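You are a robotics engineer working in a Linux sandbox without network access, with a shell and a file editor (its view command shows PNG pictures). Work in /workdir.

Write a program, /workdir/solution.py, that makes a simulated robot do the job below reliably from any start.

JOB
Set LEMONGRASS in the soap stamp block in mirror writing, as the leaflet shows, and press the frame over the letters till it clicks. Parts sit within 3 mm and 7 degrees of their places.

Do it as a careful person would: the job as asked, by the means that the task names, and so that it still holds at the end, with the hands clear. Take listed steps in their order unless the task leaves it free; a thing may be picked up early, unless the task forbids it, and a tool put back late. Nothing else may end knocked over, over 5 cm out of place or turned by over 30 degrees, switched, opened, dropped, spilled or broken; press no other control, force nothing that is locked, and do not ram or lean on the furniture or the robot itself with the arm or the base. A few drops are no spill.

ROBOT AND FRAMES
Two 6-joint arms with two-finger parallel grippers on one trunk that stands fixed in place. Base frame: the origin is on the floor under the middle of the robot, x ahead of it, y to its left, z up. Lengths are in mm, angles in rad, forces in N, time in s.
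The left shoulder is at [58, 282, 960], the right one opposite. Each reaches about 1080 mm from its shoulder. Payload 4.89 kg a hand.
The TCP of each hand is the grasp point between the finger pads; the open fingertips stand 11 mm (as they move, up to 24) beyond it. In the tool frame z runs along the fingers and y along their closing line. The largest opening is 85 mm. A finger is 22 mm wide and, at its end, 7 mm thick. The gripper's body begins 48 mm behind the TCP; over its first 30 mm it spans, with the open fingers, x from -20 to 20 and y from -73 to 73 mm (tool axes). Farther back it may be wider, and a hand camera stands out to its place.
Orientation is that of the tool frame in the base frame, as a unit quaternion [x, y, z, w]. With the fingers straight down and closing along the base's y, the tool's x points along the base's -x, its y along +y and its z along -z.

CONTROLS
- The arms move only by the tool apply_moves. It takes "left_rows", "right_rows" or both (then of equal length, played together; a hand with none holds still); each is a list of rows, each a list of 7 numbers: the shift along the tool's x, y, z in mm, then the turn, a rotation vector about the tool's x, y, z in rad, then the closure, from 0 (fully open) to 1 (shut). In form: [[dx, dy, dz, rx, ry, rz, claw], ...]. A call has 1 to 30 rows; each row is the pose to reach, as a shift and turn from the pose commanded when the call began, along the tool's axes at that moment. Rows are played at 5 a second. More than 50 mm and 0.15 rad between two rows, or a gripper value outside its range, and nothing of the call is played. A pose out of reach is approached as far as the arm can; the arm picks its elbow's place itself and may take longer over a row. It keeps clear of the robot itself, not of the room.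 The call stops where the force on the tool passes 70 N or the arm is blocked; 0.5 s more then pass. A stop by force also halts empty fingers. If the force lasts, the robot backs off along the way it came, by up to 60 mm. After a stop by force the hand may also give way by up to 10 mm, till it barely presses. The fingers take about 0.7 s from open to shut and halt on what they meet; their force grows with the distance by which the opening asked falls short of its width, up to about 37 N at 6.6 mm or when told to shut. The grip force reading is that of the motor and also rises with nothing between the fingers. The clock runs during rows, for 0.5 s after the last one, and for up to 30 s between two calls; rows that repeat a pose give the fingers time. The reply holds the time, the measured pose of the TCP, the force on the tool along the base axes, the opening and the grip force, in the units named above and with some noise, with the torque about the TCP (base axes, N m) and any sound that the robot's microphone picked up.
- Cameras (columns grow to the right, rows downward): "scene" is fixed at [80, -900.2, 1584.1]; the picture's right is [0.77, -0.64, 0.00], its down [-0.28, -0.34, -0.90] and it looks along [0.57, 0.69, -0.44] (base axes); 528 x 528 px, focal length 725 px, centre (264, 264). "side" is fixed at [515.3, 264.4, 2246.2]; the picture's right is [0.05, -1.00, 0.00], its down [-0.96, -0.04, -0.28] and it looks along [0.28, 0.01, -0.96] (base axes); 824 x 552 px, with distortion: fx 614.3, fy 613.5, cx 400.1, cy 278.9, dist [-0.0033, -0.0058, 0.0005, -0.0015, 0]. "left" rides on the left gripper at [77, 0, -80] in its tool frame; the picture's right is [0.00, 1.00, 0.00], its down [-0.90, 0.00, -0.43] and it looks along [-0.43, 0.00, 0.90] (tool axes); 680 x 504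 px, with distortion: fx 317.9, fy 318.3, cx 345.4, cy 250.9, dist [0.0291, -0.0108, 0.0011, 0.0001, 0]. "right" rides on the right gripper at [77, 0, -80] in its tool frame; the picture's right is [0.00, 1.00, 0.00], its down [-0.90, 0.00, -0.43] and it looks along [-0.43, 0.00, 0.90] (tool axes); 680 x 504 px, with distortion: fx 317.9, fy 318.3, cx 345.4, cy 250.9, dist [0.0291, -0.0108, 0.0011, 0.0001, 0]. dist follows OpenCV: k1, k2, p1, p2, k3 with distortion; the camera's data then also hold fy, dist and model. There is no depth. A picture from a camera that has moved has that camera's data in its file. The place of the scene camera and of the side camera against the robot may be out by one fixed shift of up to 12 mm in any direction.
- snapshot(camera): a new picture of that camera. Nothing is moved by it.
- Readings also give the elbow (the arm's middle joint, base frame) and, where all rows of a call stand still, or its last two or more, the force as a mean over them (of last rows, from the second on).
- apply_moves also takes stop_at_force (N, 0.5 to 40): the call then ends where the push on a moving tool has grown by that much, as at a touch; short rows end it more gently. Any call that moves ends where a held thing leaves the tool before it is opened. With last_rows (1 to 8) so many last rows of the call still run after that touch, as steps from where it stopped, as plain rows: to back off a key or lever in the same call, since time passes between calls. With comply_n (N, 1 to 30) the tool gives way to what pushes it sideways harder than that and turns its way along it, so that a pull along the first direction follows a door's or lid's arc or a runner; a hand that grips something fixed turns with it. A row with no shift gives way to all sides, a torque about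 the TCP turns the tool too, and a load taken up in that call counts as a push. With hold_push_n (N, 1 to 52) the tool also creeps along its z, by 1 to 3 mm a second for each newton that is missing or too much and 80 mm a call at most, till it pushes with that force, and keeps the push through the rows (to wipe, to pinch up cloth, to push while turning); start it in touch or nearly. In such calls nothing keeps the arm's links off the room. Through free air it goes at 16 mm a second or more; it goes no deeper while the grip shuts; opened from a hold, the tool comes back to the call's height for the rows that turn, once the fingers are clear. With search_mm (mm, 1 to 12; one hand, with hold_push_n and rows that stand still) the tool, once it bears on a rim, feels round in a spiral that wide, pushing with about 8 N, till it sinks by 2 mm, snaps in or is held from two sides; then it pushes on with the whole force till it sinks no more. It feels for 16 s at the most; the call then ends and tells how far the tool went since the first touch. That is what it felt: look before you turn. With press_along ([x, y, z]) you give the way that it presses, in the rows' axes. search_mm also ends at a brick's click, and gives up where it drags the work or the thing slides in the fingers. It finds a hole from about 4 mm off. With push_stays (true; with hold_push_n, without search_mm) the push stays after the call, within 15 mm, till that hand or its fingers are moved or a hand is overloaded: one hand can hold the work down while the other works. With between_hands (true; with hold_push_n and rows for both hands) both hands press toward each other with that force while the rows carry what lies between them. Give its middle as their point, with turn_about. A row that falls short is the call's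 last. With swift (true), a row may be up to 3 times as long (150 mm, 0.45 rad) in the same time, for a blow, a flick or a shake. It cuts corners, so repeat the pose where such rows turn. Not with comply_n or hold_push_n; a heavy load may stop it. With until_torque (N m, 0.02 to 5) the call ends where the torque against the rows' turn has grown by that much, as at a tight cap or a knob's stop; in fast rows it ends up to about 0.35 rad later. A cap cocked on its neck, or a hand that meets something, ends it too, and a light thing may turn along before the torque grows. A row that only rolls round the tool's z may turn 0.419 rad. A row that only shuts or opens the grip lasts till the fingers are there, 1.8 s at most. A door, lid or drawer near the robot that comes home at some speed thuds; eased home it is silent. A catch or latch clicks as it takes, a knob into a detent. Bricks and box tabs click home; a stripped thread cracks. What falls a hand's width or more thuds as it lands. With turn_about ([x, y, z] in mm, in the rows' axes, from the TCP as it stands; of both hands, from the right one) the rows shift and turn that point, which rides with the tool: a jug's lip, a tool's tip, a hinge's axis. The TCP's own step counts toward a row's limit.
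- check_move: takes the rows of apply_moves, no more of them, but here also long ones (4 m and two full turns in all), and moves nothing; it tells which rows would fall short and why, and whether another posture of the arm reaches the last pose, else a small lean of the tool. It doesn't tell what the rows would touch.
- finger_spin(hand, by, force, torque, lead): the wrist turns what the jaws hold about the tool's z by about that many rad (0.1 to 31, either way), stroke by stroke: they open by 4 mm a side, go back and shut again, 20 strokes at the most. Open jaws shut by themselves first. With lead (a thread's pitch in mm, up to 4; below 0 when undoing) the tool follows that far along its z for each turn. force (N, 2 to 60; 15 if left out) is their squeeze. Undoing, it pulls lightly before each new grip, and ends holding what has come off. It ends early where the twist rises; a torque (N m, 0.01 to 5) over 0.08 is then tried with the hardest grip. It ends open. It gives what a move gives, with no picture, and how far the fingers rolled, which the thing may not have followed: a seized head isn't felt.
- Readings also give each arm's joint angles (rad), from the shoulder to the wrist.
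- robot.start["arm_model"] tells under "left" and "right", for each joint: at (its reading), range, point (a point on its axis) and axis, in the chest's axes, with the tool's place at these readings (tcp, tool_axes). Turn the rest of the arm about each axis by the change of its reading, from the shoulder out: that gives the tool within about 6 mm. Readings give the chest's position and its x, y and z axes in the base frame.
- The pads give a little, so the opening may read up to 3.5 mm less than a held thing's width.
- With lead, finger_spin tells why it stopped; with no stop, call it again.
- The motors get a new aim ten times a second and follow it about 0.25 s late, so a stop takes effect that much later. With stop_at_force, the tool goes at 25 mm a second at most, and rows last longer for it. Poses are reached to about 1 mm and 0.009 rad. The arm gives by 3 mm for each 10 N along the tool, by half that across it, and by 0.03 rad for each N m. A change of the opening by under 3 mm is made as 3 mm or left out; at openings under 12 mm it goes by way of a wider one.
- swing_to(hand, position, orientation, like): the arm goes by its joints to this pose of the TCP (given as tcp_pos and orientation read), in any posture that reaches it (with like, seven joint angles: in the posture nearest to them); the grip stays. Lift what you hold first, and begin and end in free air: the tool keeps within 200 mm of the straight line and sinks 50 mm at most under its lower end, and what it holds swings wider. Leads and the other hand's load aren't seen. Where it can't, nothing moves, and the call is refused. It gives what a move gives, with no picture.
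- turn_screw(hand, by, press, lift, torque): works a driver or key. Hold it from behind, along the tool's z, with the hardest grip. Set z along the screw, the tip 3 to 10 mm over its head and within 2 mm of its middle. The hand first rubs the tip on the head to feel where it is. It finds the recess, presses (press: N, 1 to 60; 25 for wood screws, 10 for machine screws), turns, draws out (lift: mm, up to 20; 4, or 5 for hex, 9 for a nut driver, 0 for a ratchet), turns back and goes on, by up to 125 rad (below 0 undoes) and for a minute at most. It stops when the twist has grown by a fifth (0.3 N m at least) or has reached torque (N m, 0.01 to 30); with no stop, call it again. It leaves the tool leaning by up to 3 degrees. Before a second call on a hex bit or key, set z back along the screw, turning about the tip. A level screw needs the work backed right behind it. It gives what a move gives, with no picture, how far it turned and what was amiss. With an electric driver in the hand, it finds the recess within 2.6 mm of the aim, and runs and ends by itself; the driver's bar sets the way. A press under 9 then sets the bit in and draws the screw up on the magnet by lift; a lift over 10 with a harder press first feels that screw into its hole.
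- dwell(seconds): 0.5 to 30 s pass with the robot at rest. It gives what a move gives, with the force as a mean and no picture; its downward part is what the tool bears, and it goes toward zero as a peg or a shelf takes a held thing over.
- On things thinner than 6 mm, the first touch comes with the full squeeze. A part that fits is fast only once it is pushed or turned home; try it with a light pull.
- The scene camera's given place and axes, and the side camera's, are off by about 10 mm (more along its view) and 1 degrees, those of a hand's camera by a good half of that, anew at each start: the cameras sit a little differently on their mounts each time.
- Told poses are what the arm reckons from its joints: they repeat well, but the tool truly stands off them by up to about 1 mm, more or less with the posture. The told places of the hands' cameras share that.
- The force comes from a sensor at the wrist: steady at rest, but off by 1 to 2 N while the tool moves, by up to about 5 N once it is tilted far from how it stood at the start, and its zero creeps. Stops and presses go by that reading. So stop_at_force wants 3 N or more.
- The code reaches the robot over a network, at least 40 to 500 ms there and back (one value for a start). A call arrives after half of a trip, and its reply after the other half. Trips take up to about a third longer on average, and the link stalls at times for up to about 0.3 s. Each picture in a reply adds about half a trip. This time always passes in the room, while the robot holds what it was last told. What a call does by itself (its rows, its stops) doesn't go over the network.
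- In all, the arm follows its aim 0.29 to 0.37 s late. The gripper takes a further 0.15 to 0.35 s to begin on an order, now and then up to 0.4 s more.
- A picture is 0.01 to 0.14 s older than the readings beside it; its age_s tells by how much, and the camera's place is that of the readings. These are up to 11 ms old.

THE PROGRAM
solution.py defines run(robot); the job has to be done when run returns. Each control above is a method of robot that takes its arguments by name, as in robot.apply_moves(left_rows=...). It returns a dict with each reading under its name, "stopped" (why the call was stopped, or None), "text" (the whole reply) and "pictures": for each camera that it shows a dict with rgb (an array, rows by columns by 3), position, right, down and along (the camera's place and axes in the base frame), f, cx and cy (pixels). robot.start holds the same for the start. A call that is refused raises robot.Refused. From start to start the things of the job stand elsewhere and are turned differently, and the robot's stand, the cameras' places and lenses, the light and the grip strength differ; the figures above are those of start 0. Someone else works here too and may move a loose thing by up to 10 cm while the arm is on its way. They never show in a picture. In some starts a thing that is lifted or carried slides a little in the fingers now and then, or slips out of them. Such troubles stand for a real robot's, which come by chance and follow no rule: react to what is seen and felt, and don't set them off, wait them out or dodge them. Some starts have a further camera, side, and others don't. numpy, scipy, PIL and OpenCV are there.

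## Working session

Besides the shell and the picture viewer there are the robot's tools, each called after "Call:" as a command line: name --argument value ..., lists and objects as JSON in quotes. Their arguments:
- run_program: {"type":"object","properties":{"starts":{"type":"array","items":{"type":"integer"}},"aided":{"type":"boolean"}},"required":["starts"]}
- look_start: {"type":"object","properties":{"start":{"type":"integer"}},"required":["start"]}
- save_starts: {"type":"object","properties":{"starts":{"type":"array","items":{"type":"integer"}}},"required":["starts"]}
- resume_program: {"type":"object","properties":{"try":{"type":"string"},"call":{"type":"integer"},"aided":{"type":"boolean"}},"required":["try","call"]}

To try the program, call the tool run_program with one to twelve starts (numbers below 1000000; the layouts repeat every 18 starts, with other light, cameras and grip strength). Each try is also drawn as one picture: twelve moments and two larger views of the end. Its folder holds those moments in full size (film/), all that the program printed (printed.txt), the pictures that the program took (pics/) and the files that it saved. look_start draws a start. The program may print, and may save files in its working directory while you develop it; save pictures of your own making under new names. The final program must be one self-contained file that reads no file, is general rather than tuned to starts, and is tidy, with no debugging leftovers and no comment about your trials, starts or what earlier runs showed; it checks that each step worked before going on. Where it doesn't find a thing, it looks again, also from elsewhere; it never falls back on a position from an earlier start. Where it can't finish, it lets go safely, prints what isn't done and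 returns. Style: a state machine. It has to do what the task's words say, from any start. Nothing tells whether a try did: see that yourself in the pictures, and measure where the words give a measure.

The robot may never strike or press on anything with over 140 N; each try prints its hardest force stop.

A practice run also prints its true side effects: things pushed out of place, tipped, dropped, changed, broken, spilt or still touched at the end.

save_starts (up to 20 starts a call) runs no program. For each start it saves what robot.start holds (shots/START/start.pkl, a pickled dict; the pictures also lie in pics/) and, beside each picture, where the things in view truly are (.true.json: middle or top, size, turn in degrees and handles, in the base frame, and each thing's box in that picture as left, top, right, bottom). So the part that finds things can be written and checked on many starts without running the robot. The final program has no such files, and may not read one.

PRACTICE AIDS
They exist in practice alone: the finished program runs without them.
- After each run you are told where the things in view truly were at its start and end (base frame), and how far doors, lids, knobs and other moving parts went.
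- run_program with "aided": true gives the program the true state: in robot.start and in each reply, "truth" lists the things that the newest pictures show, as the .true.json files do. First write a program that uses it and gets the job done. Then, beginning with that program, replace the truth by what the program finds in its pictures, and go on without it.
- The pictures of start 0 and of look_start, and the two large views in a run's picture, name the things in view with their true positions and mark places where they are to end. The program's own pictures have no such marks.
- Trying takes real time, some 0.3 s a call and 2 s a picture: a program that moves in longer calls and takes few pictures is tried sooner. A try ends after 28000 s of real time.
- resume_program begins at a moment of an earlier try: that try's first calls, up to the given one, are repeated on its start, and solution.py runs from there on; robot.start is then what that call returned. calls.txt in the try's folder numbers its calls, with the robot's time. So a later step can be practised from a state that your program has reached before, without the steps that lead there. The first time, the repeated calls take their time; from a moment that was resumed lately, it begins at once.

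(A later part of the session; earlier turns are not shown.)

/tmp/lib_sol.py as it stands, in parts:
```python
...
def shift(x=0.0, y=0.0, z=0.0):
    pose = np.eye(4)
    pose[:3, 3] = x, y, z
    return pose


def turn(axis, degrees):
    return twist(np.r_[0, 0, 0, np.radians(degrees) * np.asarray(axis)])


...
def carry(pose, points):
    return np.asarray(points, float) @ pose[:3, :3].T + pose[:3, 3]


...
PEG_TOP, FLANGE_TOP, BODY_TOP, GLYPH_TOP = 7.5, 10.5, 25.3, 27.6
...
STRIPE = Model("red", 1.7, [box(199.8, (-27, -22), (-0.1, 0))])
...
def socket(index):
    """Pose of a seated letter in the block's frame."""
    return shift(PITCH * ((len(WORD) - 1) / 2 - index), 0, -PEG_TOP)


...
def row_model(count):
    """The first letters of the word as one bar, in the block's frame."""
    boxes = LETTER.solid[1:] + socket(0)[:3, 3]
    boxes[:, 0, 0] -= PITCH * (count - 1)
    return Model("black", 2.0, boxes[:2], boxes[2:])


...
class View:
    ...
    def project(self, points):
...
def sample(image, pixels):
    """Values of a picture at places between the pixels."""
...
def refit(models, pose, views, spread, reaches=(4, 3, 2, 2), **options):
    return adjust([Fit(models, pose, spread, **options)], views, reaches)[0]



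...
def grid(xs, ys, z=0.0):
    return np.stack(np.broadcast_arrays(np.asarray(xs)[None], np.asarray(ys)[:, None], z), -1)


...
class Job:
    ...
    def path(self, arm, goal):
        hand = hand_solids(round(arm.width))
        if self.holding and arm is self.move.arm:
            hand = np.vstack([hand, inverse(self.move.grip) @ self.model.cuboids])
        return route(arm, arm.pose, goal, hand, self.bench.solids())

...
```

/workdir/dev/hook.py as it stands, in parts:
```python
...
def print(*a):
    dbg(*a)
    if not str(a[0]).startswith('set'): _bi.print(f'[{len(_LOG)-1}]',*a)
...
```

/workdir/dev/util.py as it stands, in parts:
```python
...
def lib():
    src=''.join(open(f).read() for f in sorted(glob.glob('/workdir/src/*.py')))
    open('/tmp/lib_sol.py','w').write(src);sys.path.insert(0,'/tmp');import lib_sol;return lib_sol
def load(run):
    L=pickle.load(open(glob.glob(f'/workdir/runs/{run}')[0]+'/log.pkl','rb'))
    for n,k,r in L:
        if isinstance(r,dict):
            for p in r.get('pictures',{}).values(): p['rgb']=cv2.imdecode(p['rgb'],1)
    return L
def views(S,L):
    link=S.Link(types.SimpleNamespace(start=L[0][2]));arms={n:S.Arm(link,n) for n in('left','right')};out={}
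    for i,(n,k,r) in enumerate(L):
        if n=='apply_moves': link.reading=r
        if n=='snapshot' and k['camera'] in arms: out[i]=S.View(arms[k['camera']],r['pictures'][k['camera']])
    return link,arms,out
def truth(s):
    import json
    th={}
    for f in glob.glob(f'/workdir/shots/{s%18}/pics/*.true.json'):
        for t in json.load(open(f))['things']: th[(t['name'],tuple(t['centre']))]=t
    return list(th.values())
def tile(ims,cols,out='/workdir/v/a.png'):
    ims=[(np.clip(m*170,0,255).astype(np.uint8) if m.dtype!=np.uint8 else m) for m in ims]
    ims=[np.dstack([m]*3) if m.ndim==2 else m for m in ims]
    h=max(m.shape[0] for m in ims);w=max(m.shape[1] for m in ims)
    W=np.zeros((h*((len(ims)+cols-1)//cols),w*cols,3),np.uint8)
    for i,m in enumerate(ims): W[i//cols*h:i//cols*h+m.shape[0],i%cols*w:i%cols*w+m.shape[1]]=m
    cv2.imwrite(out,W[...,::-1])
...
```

Call:
run_program --starts '[17]'

```text
start 17: the program ran to its end; ended at 772 s after 393 calls; force stops 0; side effects: none; picture: runs/011_start17/film.png
truly, at the start (base frame, mm): soap stamp block middle [770.0, -55.0, 910.0], turned -91.0 degrees; letter l middle [747.0, -251.0, 924.0], turned -92.0 degrees; letter e middle [808.0, 165.0, 924.0], turned 90.0 degrees; letter m middle [752.0, 120.0, 924.0], turned -90.0 degrees; letter o middle [808.0, 120.0, 924.0], turned -90.0 degrees; letter n middle [802.0, -298.0, 924.0], turned -92.0 degrees; letter g middle [805.0, -208.0, 924.0], turned 88.0 degrees; letter r middle [752.0, 210.0, 924.0], turned -90.0 degrees; letter a middle [749.0, -206.0, 924.0], turned -92.0 degrees; letter s middle [752.0, 165.0, 924.0], turned -90.0 degrees; letter s middle [803.0, -253.0, 924.0], turned -92.0 degrees; stamp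 frame middle [666.0, -50.0, 910.0], turned -98.0 degrees; brown letter holder middle [780.0, 165.0, 909.0], turned -90.0 degrees; letter t middle [808.0, 210.0, 924.0], turned -90.0 degrees; narrow white tray middle [666.0, -50.0, 903.0], turned -98.0 degrees; letter p middle [746.0, -296.0, 924.0], turned -92.0 degrees
truly, at the end (base frame, mm): soap stamp block middle [771.0, -55.0, 910.0], turned -91.0 degrees; letter l middle [769.0, -127.0, 926.0], turned -92.0 degrees; letter e middle [769.0, -111.0, 926.0], turned -91.0 degrees; letter m middle [769.0, -95.0, 926.0], turned -92.0 degrees; letter o middle [770.0, -79.0, 926.0], turned -92.0 degrees; letter n middle [771.0, -63.0, 926.0], turned -91.0 degrees; letter g middle [771.0, -47.0, 926.0], turned -91.0 degrees; letter r middle [771.0, -31.0, 926.0], turned -92.0 degrees; letter a middle [772.0, -15.0, 926.0], turned -92.0 degrees; letter s middle [772.0, 17.0, 926.0], turned -91.0 degrees; letter s middle [772.0, 1.0, 926.0], turned -91.0 degrees; stamp frame middle [771.0, -55.0, 927.0], turned -92.0 degrees
[51] letters: A G L S P N R T S E M O
[271] FIT_FRAME: the right arm did not get where it was sent
[316] letters: L* E* M* O* N* G* R* A* S* S* P T
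[316] PICK_FRAME: the hands cannot bring the frame to the block
[358] letters: L* E* M* O* N* G* R* A* S* S* P T
[366] PICK_FRAME: the frame is no longer where it was
[389] TAKE_STOCK: the block or the frame is not where it was sighted
[389] Not done: 0 of 10 letters are known to be set, and the frame is not pressed home.
cpu 27 pics 105
```

```bash
cd /workdir && grep -E "seat|frame|FRAME|stock|read" runs/011_start17/debug.txt; sed -n '/\[26[0-9]\]/p;/\[27[0-9]\]/p' runs/011_start17/debug.txt
```

```text
[37] stock <0.95 n7744 0.2 0.5 -0.0 -0.0 -0.0 0.1> <0.64 n4795 0.1 0.2 -0.2 -0.1 0.2 0.0>
[66] seat [-0.5 -0.0 -0.6] [-0.5 -0.7 4.2] 
[69] read L [0.87 0.50]
[87] seat [0.0 -0.0 0.1] [-0.3 0.7 5.5] 
[90] read E [0.96 0.67]
[107] seat [-0.5 -0.1 0.5] [-0.2 -0.3 6.6] 
[110] read M [0.95 0.75]
[126] seat [-0.2 0.1 0.3] [0.0 1.3 6.8] 
[129] read O [0.97 0.79]
[146] seat [-0.0 0.6 -0.1] [-0.4 -0.1 5.9] 
[149] read N [0.96 0.73]
[165] seat [-0.3 0.5 -0.5] [-0.5 0.1 4.2] 
[168] read G [0.94 0.77]
[184] seat [-0.0 -0.1 0.2] [-0.8 -0.2 6.2] 
[187] read R [0.95 0.78]
[204] seat [0.5 -0.5 -0.5] [-0.5 -0.5 5.4] 
[207] read A [0.96 0.46]
[221] seat [0.6 0.4 -0.5] [-1.0 -0.7 5.4] 
[224] read S [0.94 0.73]
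[240] seat [0.1 0.4 0.6] [-0.5 0.1 1.3] 
[243] read S [0.96 0.73]
[254] frame <0.74 n1245 0.4 0.5 -0.7 -0.4 -1.9 0.0> <0.75 n298 -0.0 0.1 -0.1 -0.0 -0.0 0.0>
[264] frame down [-0.2 0.3 -11.8] [-0.2 -0.2 -0.3] None
[265] frame down [0.3 0.3 -1.8] [-1.7 -0.3 0.1] t: 532.7
[271] FIT_FRAME: the right arm did not get where it was sent
[295] stock <0.81 n3872 0.1 0.0 0.0 -0.0 -0.0 -0.5> <0.25 n2423 2.4 -0.2 0.6 -0.8 -12.4 -0.2>
[316] PICK_FRAME: the hands cannot bring the frame to the block
[338] stock <0.90 n3840 0.1 0.0 -0.0 0.0 -0.0 0.2> <0.33 n2531 -5.4 1.6 9.9 -3.6 -3.7 -2.9>
[366] frame <0.23 n1218 -0.4 0.1 -2.2 -1.5 0.2 0.4> <0.19 n304 -0.7 0.4 -0.6 -0.0 0.0 0.5>
[366] PICK_FRAME: the frame is no longer where it was
[389] stock <0.85 n3850 0.2 0.0 0.0 0.0 -0.0 0.3> <0.20 n2223 -2.9 -0.2 -4.2 0.1 12.3 -0.1>
[389] TAKE_STOCK: the block or the frame is not where it was sighted
[389] Not done: 0 of 10 letters are known to be set, and the frame is not pressed home.
[261] in hand <0.68 n251 -0.0 0.1 -0.3 0.3 -0.1 0.0> <0.65 n251 -0.0 0.1 -0.4 0.3 -0.1 0.0>
[261] block <0.92 n193 0.3 0.7 0.0 0.0 0.0 -0.1>
[264] frame down [-0.2 0.3 -11.8] [-0.2 -0.2 -0.3] None
[265] frame down [0.3 0.3 -1.8] [-1.7 -0.3 0.1] t: 532.7
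[267] push [0.3 0.3 -0.7] [-5.6 -0.9 14.7] 
[268] push [0.4 0.5 -0.5] [-7.1 -1.5 29.4] 
[269] push [0.3 -0.2 3.7] [-8.8 -2.4 44.0] 
[271] FIT_FRAME: the right arm did not get where it was sent
```

View /workdir/runs/011_start17/film.png

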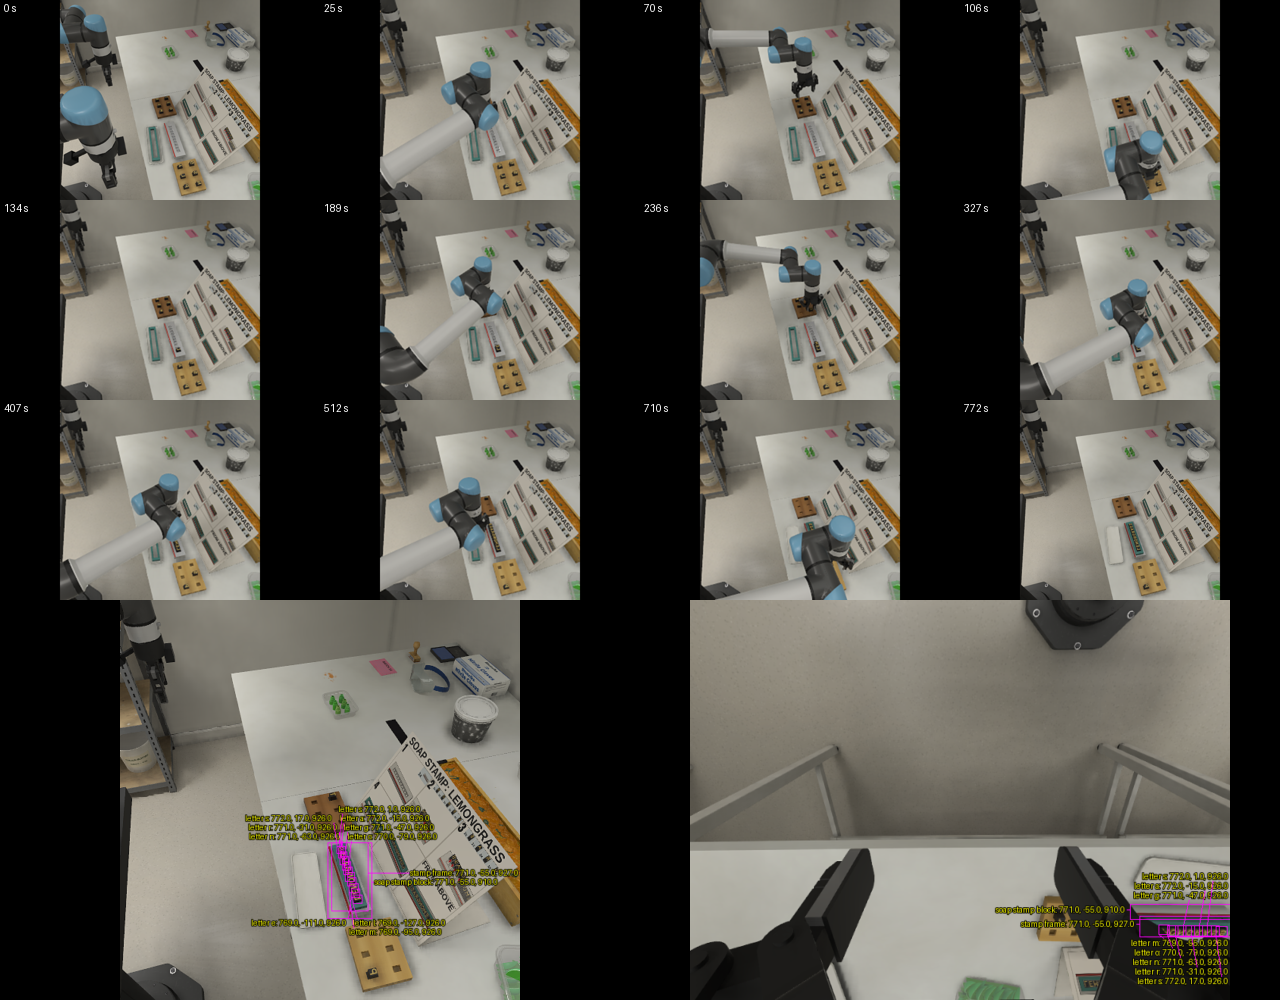

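```bash
cd /workdir && cat > dev/q1.py <<'E'
import sys;sys.path.insert(0,'/workdir/dev')
from util import *
L=pickle.load(open(glob.glob('/workdir/runs/'+sys.argv[1]+'*')[0]+'/log.pkl','rb'))
for i in range(int(sys.argv[2]),int(sys.argv[3])+1):
    n,k,r=L[i]
    if n=='snapshot': print(i,'snap');continue
    h='left' if 'left_rows' in k else 'right'
    rows=np.array(k[h+'_rows'])
    extra=[l for l in r['text'].split('\n') if not l.startswith(('t:','left','right','chest'))]
    print(i,h[0],len(rows),rows[-1][[0,1,2,6]],{a:b for a,b in k.items() if 'rows' not in a},'t',r['t'],r[h+'_tcp_pos'],r[h+'_ft_force'],r[h+'_torque'],r[h+'_width'],[e[:200] for e in extra])
print(sorted(r.keys()))
E
python dev/q1.py 011 255 274; python - <<'E'
import pickle
L=pickle.load(open('/workdir/runs/011_start17/log.pkl','rb'))
import collections,re
c=collections.Counter()
for i,(n,k,r) in enumerate(L):
    for l in r.get('text','').split('\n'):
        if not l.startswith(('t:','left','right','chest')): c[re.sub(r'[-\d.]+','#',l)[:150]]+=1
print(c)
E
```

```text
255 r 4 [0.   0.   0.   0.41] {} t 515.7 [665.8, -51.0, 982.9] [-0.2, -0.6, -0.1] [0.09, -0.02, 0.0] 50.4 []
256 r 2 [ 1.24 -0.39 18.85  0.41] {} t 516.8 [665.9, -50.0, 963.7] [-0.8, -0.1, 0.1] [0.01, -0.11, 0.01] 50.4 []
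257 r 13 [ 0.12 -1.2  31.64  0.41] {'stop_at_force': 6} t 520.0 [666.1, -49.7, 932.2] [-0.8, -0.2, 0.2] [0.03, -0.1, 0.0] 50.4 []
258 r 4 [0. 0. 0. 1.] {} t 522.1 [666.1, -49.7, 932.4] [-0.8, -0.1, 0.5] [0.06, -0.04, 0.03] 38.0 []
259 r 7 [ -0.09   1.78 -49.97   1.  ] {} t 524.2 [665.7, -49.9, 982.2] [-0.4, -0.5, -0.8] [0.1, -0.05, -0.01] 38.0 []
260 r 5 [  8.61 105.   -17.98   1.  ] {} t 525.9 [770.8, -55.2, 1004.0] [-0.4, 0.0, -0.4] [0.01, -0.05, -0.02] 38.0 []
261 snap
262 r 3 [ 0.58 -0.53 28.43  1.  ] {} t 527.4 [769.8, -53.9, 975.4] [-0.4, -0.6, -0.2] [0.08, -0.05, 0.01] 38.0 []
263 snap
264 r 10 [-0.82  0.38 14.83  1.  ] {'stop_at_force': 5} t 530.2 [770.5, -54.9, 960.4] [-0.2, -0.2, -0.3] [0.02, -0.03, 0.01] 38.0 []
265 r 10 [ 0.16 -0.33 13.83  1.  ] {'stop_at_force': 6} t 532.7 [770.6, -54.4, 950.4] [-1.7, -0.3, 0.1] [0.06, -0.1, 0.01] 38.0 ["stopped in row 10 (right hand): the force on the tool changed by as much as was asked; the commanded pose now lies on the row's line, as far along as the tool got"]
266 snap
267 r 9 [0. 0. 0. 1.] {'hold_push_n': 15} t 535.4 [770.6, -54.4, 949.3] [-5.6, -0.9, 14.7] [0.02, -0.13, 0.01] 38.0 []
268 r 9 [0. 0. 0. 1.] {'hold_push_n': 30} t 537.9 [770.8, -54.3, 949.1] [-7.1, -1.5, 29.4] [-0.06, 0.22, 0.02] 38.0 []
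269 r 9 [0. 0. 0. 1.] {'hold_push_n': 45} t 540.3 [770.2, -54.3, 944.9] [-8.8, -2.4, 44.0] [-0.03, 0.39, 0.02] 38.0 ['heard: snap']
270 r 4 [0.   0.   0.   0.48] {} t 543.5 [770.2, -54.3, 944.9] [-0.1, 0.3, -0.4] [-0.03, -0.02, 0.01] 44.8 []
271 r 6 [  0.09   1.2  -49.99   0.48] {} t 545.3 [771.9, -54.5, 971.1] [-0.8, 0.1, -0.8] [0.0, -0.12, 0.0] 44.8 []
272 r 4 [ -0.1    0.44 -23.79   0.48] {} t 546.8 [771.8, -54.5, 994.6] [-0.4, -0.2, -0.7] [0.03, -0.05, 0.0] 44.8 []
273 r 21 [-311.16 -255.14 -143.05    0.48] {} t 551.7 [506.1, -357.7, 1133.5] [-0.2, 0.9, -0.3] [-0.12, -0.02, 0.0] 44.8 []
274 r 9 [  39.92 -156.9   -56.53    0.48] {} t 554.2 [400.1, -481.1, 1190.6] [-0.2, 0.0, -0.5] [0.02, -0.01, 0.01] 44.8 []
['chest axes', 'chest position', 'left_elbow', 'left_finger_force', 'left_ft_force', 'left_joint angles', 'left_orientation', 'left_tcp_pos', 'left_torque', 'left_width', 'pictures', "right joints allow a turn about the tool's z of", 'right_elbow', 'right_finger_force', 'right_ft_force', 'right_joint angles', 'right_orientation', 'right_tcp_pos', 'right_torque', 'right_width', 'stopped', 't', 'text']
Counter({'taken': 105, "stopped in row # (left hand): the force on the tool changed by as much as was asked; the commanded pose now lies on the row's line, as far along as th": 1, "stopped in row # (right hand): the force on the tool changed by as much as was asked; the commanded pose now lies on the row's line, as far along as t": 1, 'heard: snap': 1})
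```

```bash
cd /workdir && sed -n 262,270p runs/011_start17/calls.txt | cut -c1-150; cat > solution.py <<'E'
import numpy as np
def run(robot):
    def mv(dz,cl,n=1,settle=1,**k):
        rows=[[0,0,dz*(i+1)/n,0,0,0,cl] for i in range(n)];rows+=rows[-1:]*settle
        r=robot.apply_moves(right_rows=rows,**k)
        print(dz,round(cl,2),k,r['t'],r['right_tcp_pos'],r['right_ft_force'],r['right_width'],[l[:40] for l in r['text'].split('\n') if not l.startswith(('t:','left','right','chest'))])
        return r
    o=1-45/85;c=1-22/85
    mv(0,o,3);mv(-14,o,3);mv(0,c,3);mv(12,c,8,stop_at_force=5)
    for p in (20,30,35,40,45,52):
        r=mv(0,c,8,hold_push_n=p)
        if 'snap' in r['text']: break
    mv(0,c,3);mv(-10,c,3);mv(-10,c,3);mv(0,o,3)
    r=mv(0,o,1);z=r['right_tcp_pos'][2]
    mv(z-949.5,o,8,stop_at_force=5);mv(0,1,3);robot.snapshot(camera='right')
    print(robot.dwell(seconds=1)['right_ft_force'])
    mv(-8,1,6);print(robot.dwell(seconds=1)['right_ft_force']);robot.snapshot(camera='right');robot.snapshot(camera='scene')
    mv(10,1,8,stop_at_force=5);mv(0,o,3);mv(-50,o,4)
E
```

```text
262 527.4 s apply_moves
263 527.5 s snapshot
264 530.2 s apply_moves
265 532.7 s apply_moves
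266 532.8 s snapshot
267 535.4 s apply_moves
268 537.9 s apply_moves
269 540.3 s apply_moves
270 543.5 s apply_moves
```

Call:
resume_program --try "011_start17" --call 265

```text
start 17: the program ran to its end; ended at 569 s after 22 calls; force stops 0; side effects: none; picture: runs/012_start17/film.png
truly, at the start (base frame, mm): soap stamp block middle [770.0, -55.0, 910.0], turned -91.0 degrees; letter l middle [747.0, -251.0, 924.0], turned -92.0 degrees; letter e middle [808.0, 165.0, 924.0], turned 90.0 degrees; letter m middle [752.0, 120.0, 924.0], turned -90.0 degrees; letter o middle [808.0, 120.0, 924.0], turned -90.0 degrees; letter n middle [802.0, -298.0, 924.0], turned -92.0 degrees; letter g middle [805.0, -208.0, 924.0], turned 88.0 degrees; letter r middle [752.0, 210.0, 924.0], turned -90.0 degrees; letter a middle [749.0, -206.0, 924.0], turned -92.0 degrees; letter s middle [752.0, 165.0, 924.0], turned -90.0 degrees; letter s middle [803.0, -253.0, 924.0], turned -92.0 degrees; stamp frame middle [666.0, -50.0, 910.0], turned -98.0 degrees; brown letter holder middle [780.0, 165.0, 909.0], turned -90.0 degrees; letter t middle [808.0, 210.0, 924.0], turned -90.0 degrees; narrow white tray middle [666.0, -50.0, 903.0], turned -98.0 degrees; letter p middle [746.0, -296.0, 924.0], turned -92.0 degrees
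truly, at the end (base frame, mm): soap stamp block middle [771.0, -55.0, 910.0], turned -91.0 degrees; letter l middle [769.0, -126.0, 926.0], turned -92.0 degrees; letter e middle [770.0, -111.0, 926.0], turned -91.0 degrees; letter m middle [770.0, -95.0, 926.0], turned -91.0 degrees; letter o middle [770.0, -79.0, 926.0], turned -91.0 degrees; letter n middle [771.0, -63.0, 926.0], turned -91.0 degrees; letter g middle [772.0, -46.0, 926.0], turned -91.0 degrees; letter r middle [772.0, -31.0, 926.0], turned -91.0 degrees; letter a middle [772.0, -14.0, 926.0], turned -91.0 degrees; letter s middle [773.0, 17.0, 926.0], turned -91.0 degrees; letter s middle [773.0, 1.0, 926.0], turned -91.0 degrees; stamp frame middle [771.0, -55.0, 927.0], turned -91.0 degrees; narrow white tray middle [666.0, -50.0, 903.0], turned -98.0 degrees; soap stamp leaflet middle [956.0, -47.0, 1033.0], turned -87.0 degrees; beige letter holder middle [775.0, -252.0, 909.0], turned -92.0 degrees; brown letter holder middle [780.0, 165.0, 909.0], turned -90.0 degrees
0 0.47 {} 535.0 [770.5, -54.3, 949.4] [-0.1, -0.2, -0.4] 44.8 []
-14 0.47 {} 536.5 [770.5, -54.5, 963.8] [0.0, 0.0, -0.3] 44.8 []
0 0.74 {} 538.4 [770.5, -54.5, 963.8] [-0.1, 0.1, -0.1] 21.6 []
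12 0.74 {'stop_at_force': 5} 540.4 [770.9, -54.9, 958.6] [-0.6, -0.2, 0.7] 21.6 ['stopped in row 7 (right hand): the force']
0 0.74 {'hold_push_n': 20} 542.9 [771.0, -54.8, 958.2] [-2.5, -1.3, 19.6] 22.0 []
0 0.74 {'hold_push_n': 30} 545.4 [770.1, -54.6, 957.0] [-5.6, -1.6, 29.7] 22.8 ['heard: snap']
0 0.74 {} 546.8 [770.1, -54.6, 957.0] [-5.1, -1.6, 30.2] 22.8 []
-10 0.74 {} 548.3 [770.8, -54.5, 957.1] [-1.4, -0.9, 13.5] 22.0 []
-10 0.74 {} 549.8 [771.2, -54.2, 960.5] [-0.2, -0.1, -0.5] 21.6 []
0 0.47 {} 551.7 [771.2, -54.3, 960.5] [-0.5, -0.3, -0.5] 44.8 []
0 0.47 {} 552.8 [771.2, -54.2, 960.5] [-0.6, -0.1, -0.6] 44.8 []
11.0 0.47 {'stop_at_force': 5} 555.2 [771.5, -54.5, 949.4] [-0.7, 0.2, -0.2] 44.8 []
0 1 {} 557.3 [770.3, -54.2, 949.4] [-3.6, 0.1, -0.4] 38.0 []
[-3.7, -0.2, -0.1]
-8 1 {} 561.1 [770.6, -54.6, 957.6] [-0.7, -0.2, -7.4] 38.0 []
[-1.0, -0.2, -7.6]
10 1 {'stop_at_force': 5} 565.5 [771.0, -54.3, 949.7] [-1.2, -0.5, -5.5] 38.0 ['stopped in row 9 (right hand): the force']
0 0.47 {} 567.4 [771.0, -54.3, 949.7] [-0.3, -0.4, 0.3] 44.8 []
-50 0.47 {} 569.1 [770.2, -54.1, 999.6] [-0.1, -0.1, -0.8] 44.8 []
```

```bash
cd /workdir/dev && cat > q2.py <<'E'
from util import *
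S=lib();from lib_sol import *
import collections
c=collections.defaultdict(list)
for s in range(18):
    for t in truth(s):
        if t['name'].startswith('letter') and t['tilt']<3 and t['centre'][2]>920: c[t['name'][-1]].append(round(t.get('yaw',t.get('turn',0))))
print(truth(0)[1].keys())
for k in sorted(c): print(k,sum(a>0 for a in c[k]),len(c[k]))
L=load('011_start17');link,arms,V=views(S,L);cal=pickle.load(open('/workdir/runs/011_start17/cal.pkl','rb'))
for a in arms.values(): a.camera_error=cal[a.name];a.calibrated=True
blk=shift(770.6,-55,920)@turn(Z,-91.3);ims=[]
for i,k in ((129,3),(149,4),(224,8),(243,9),(243,8),(243,7)):
    v=V[i];b=refit([STRIPE,row_model(k+1)],blk,[v],(2,2,.5,0,0,1),(8,5,3,2,2)).pose
    pts=carry(b@socket(k)@shift(z=GLYPH_TOP),grid(np.arange(-10,10.01,.1),np.arange(12,-12.01,-.1)))
    ims.append((sample(v.rgb,v.project(pts)).clip(0,1)**.7*255).astype(np.uint8))
tile(ims+[m[::-1,::-1] for m in ims],6)
E
python q2.py
```

```text
dict_keys(['name', 'centre', 'size', 'yaw', 'tilt', 'foot_top_z'])
a 0 14
e 11 11
g 16 16
l 0 10
m 0 10
n 0 8
o 0 16
p 0 17
r 0 12
s 0 25
t 0 12
```

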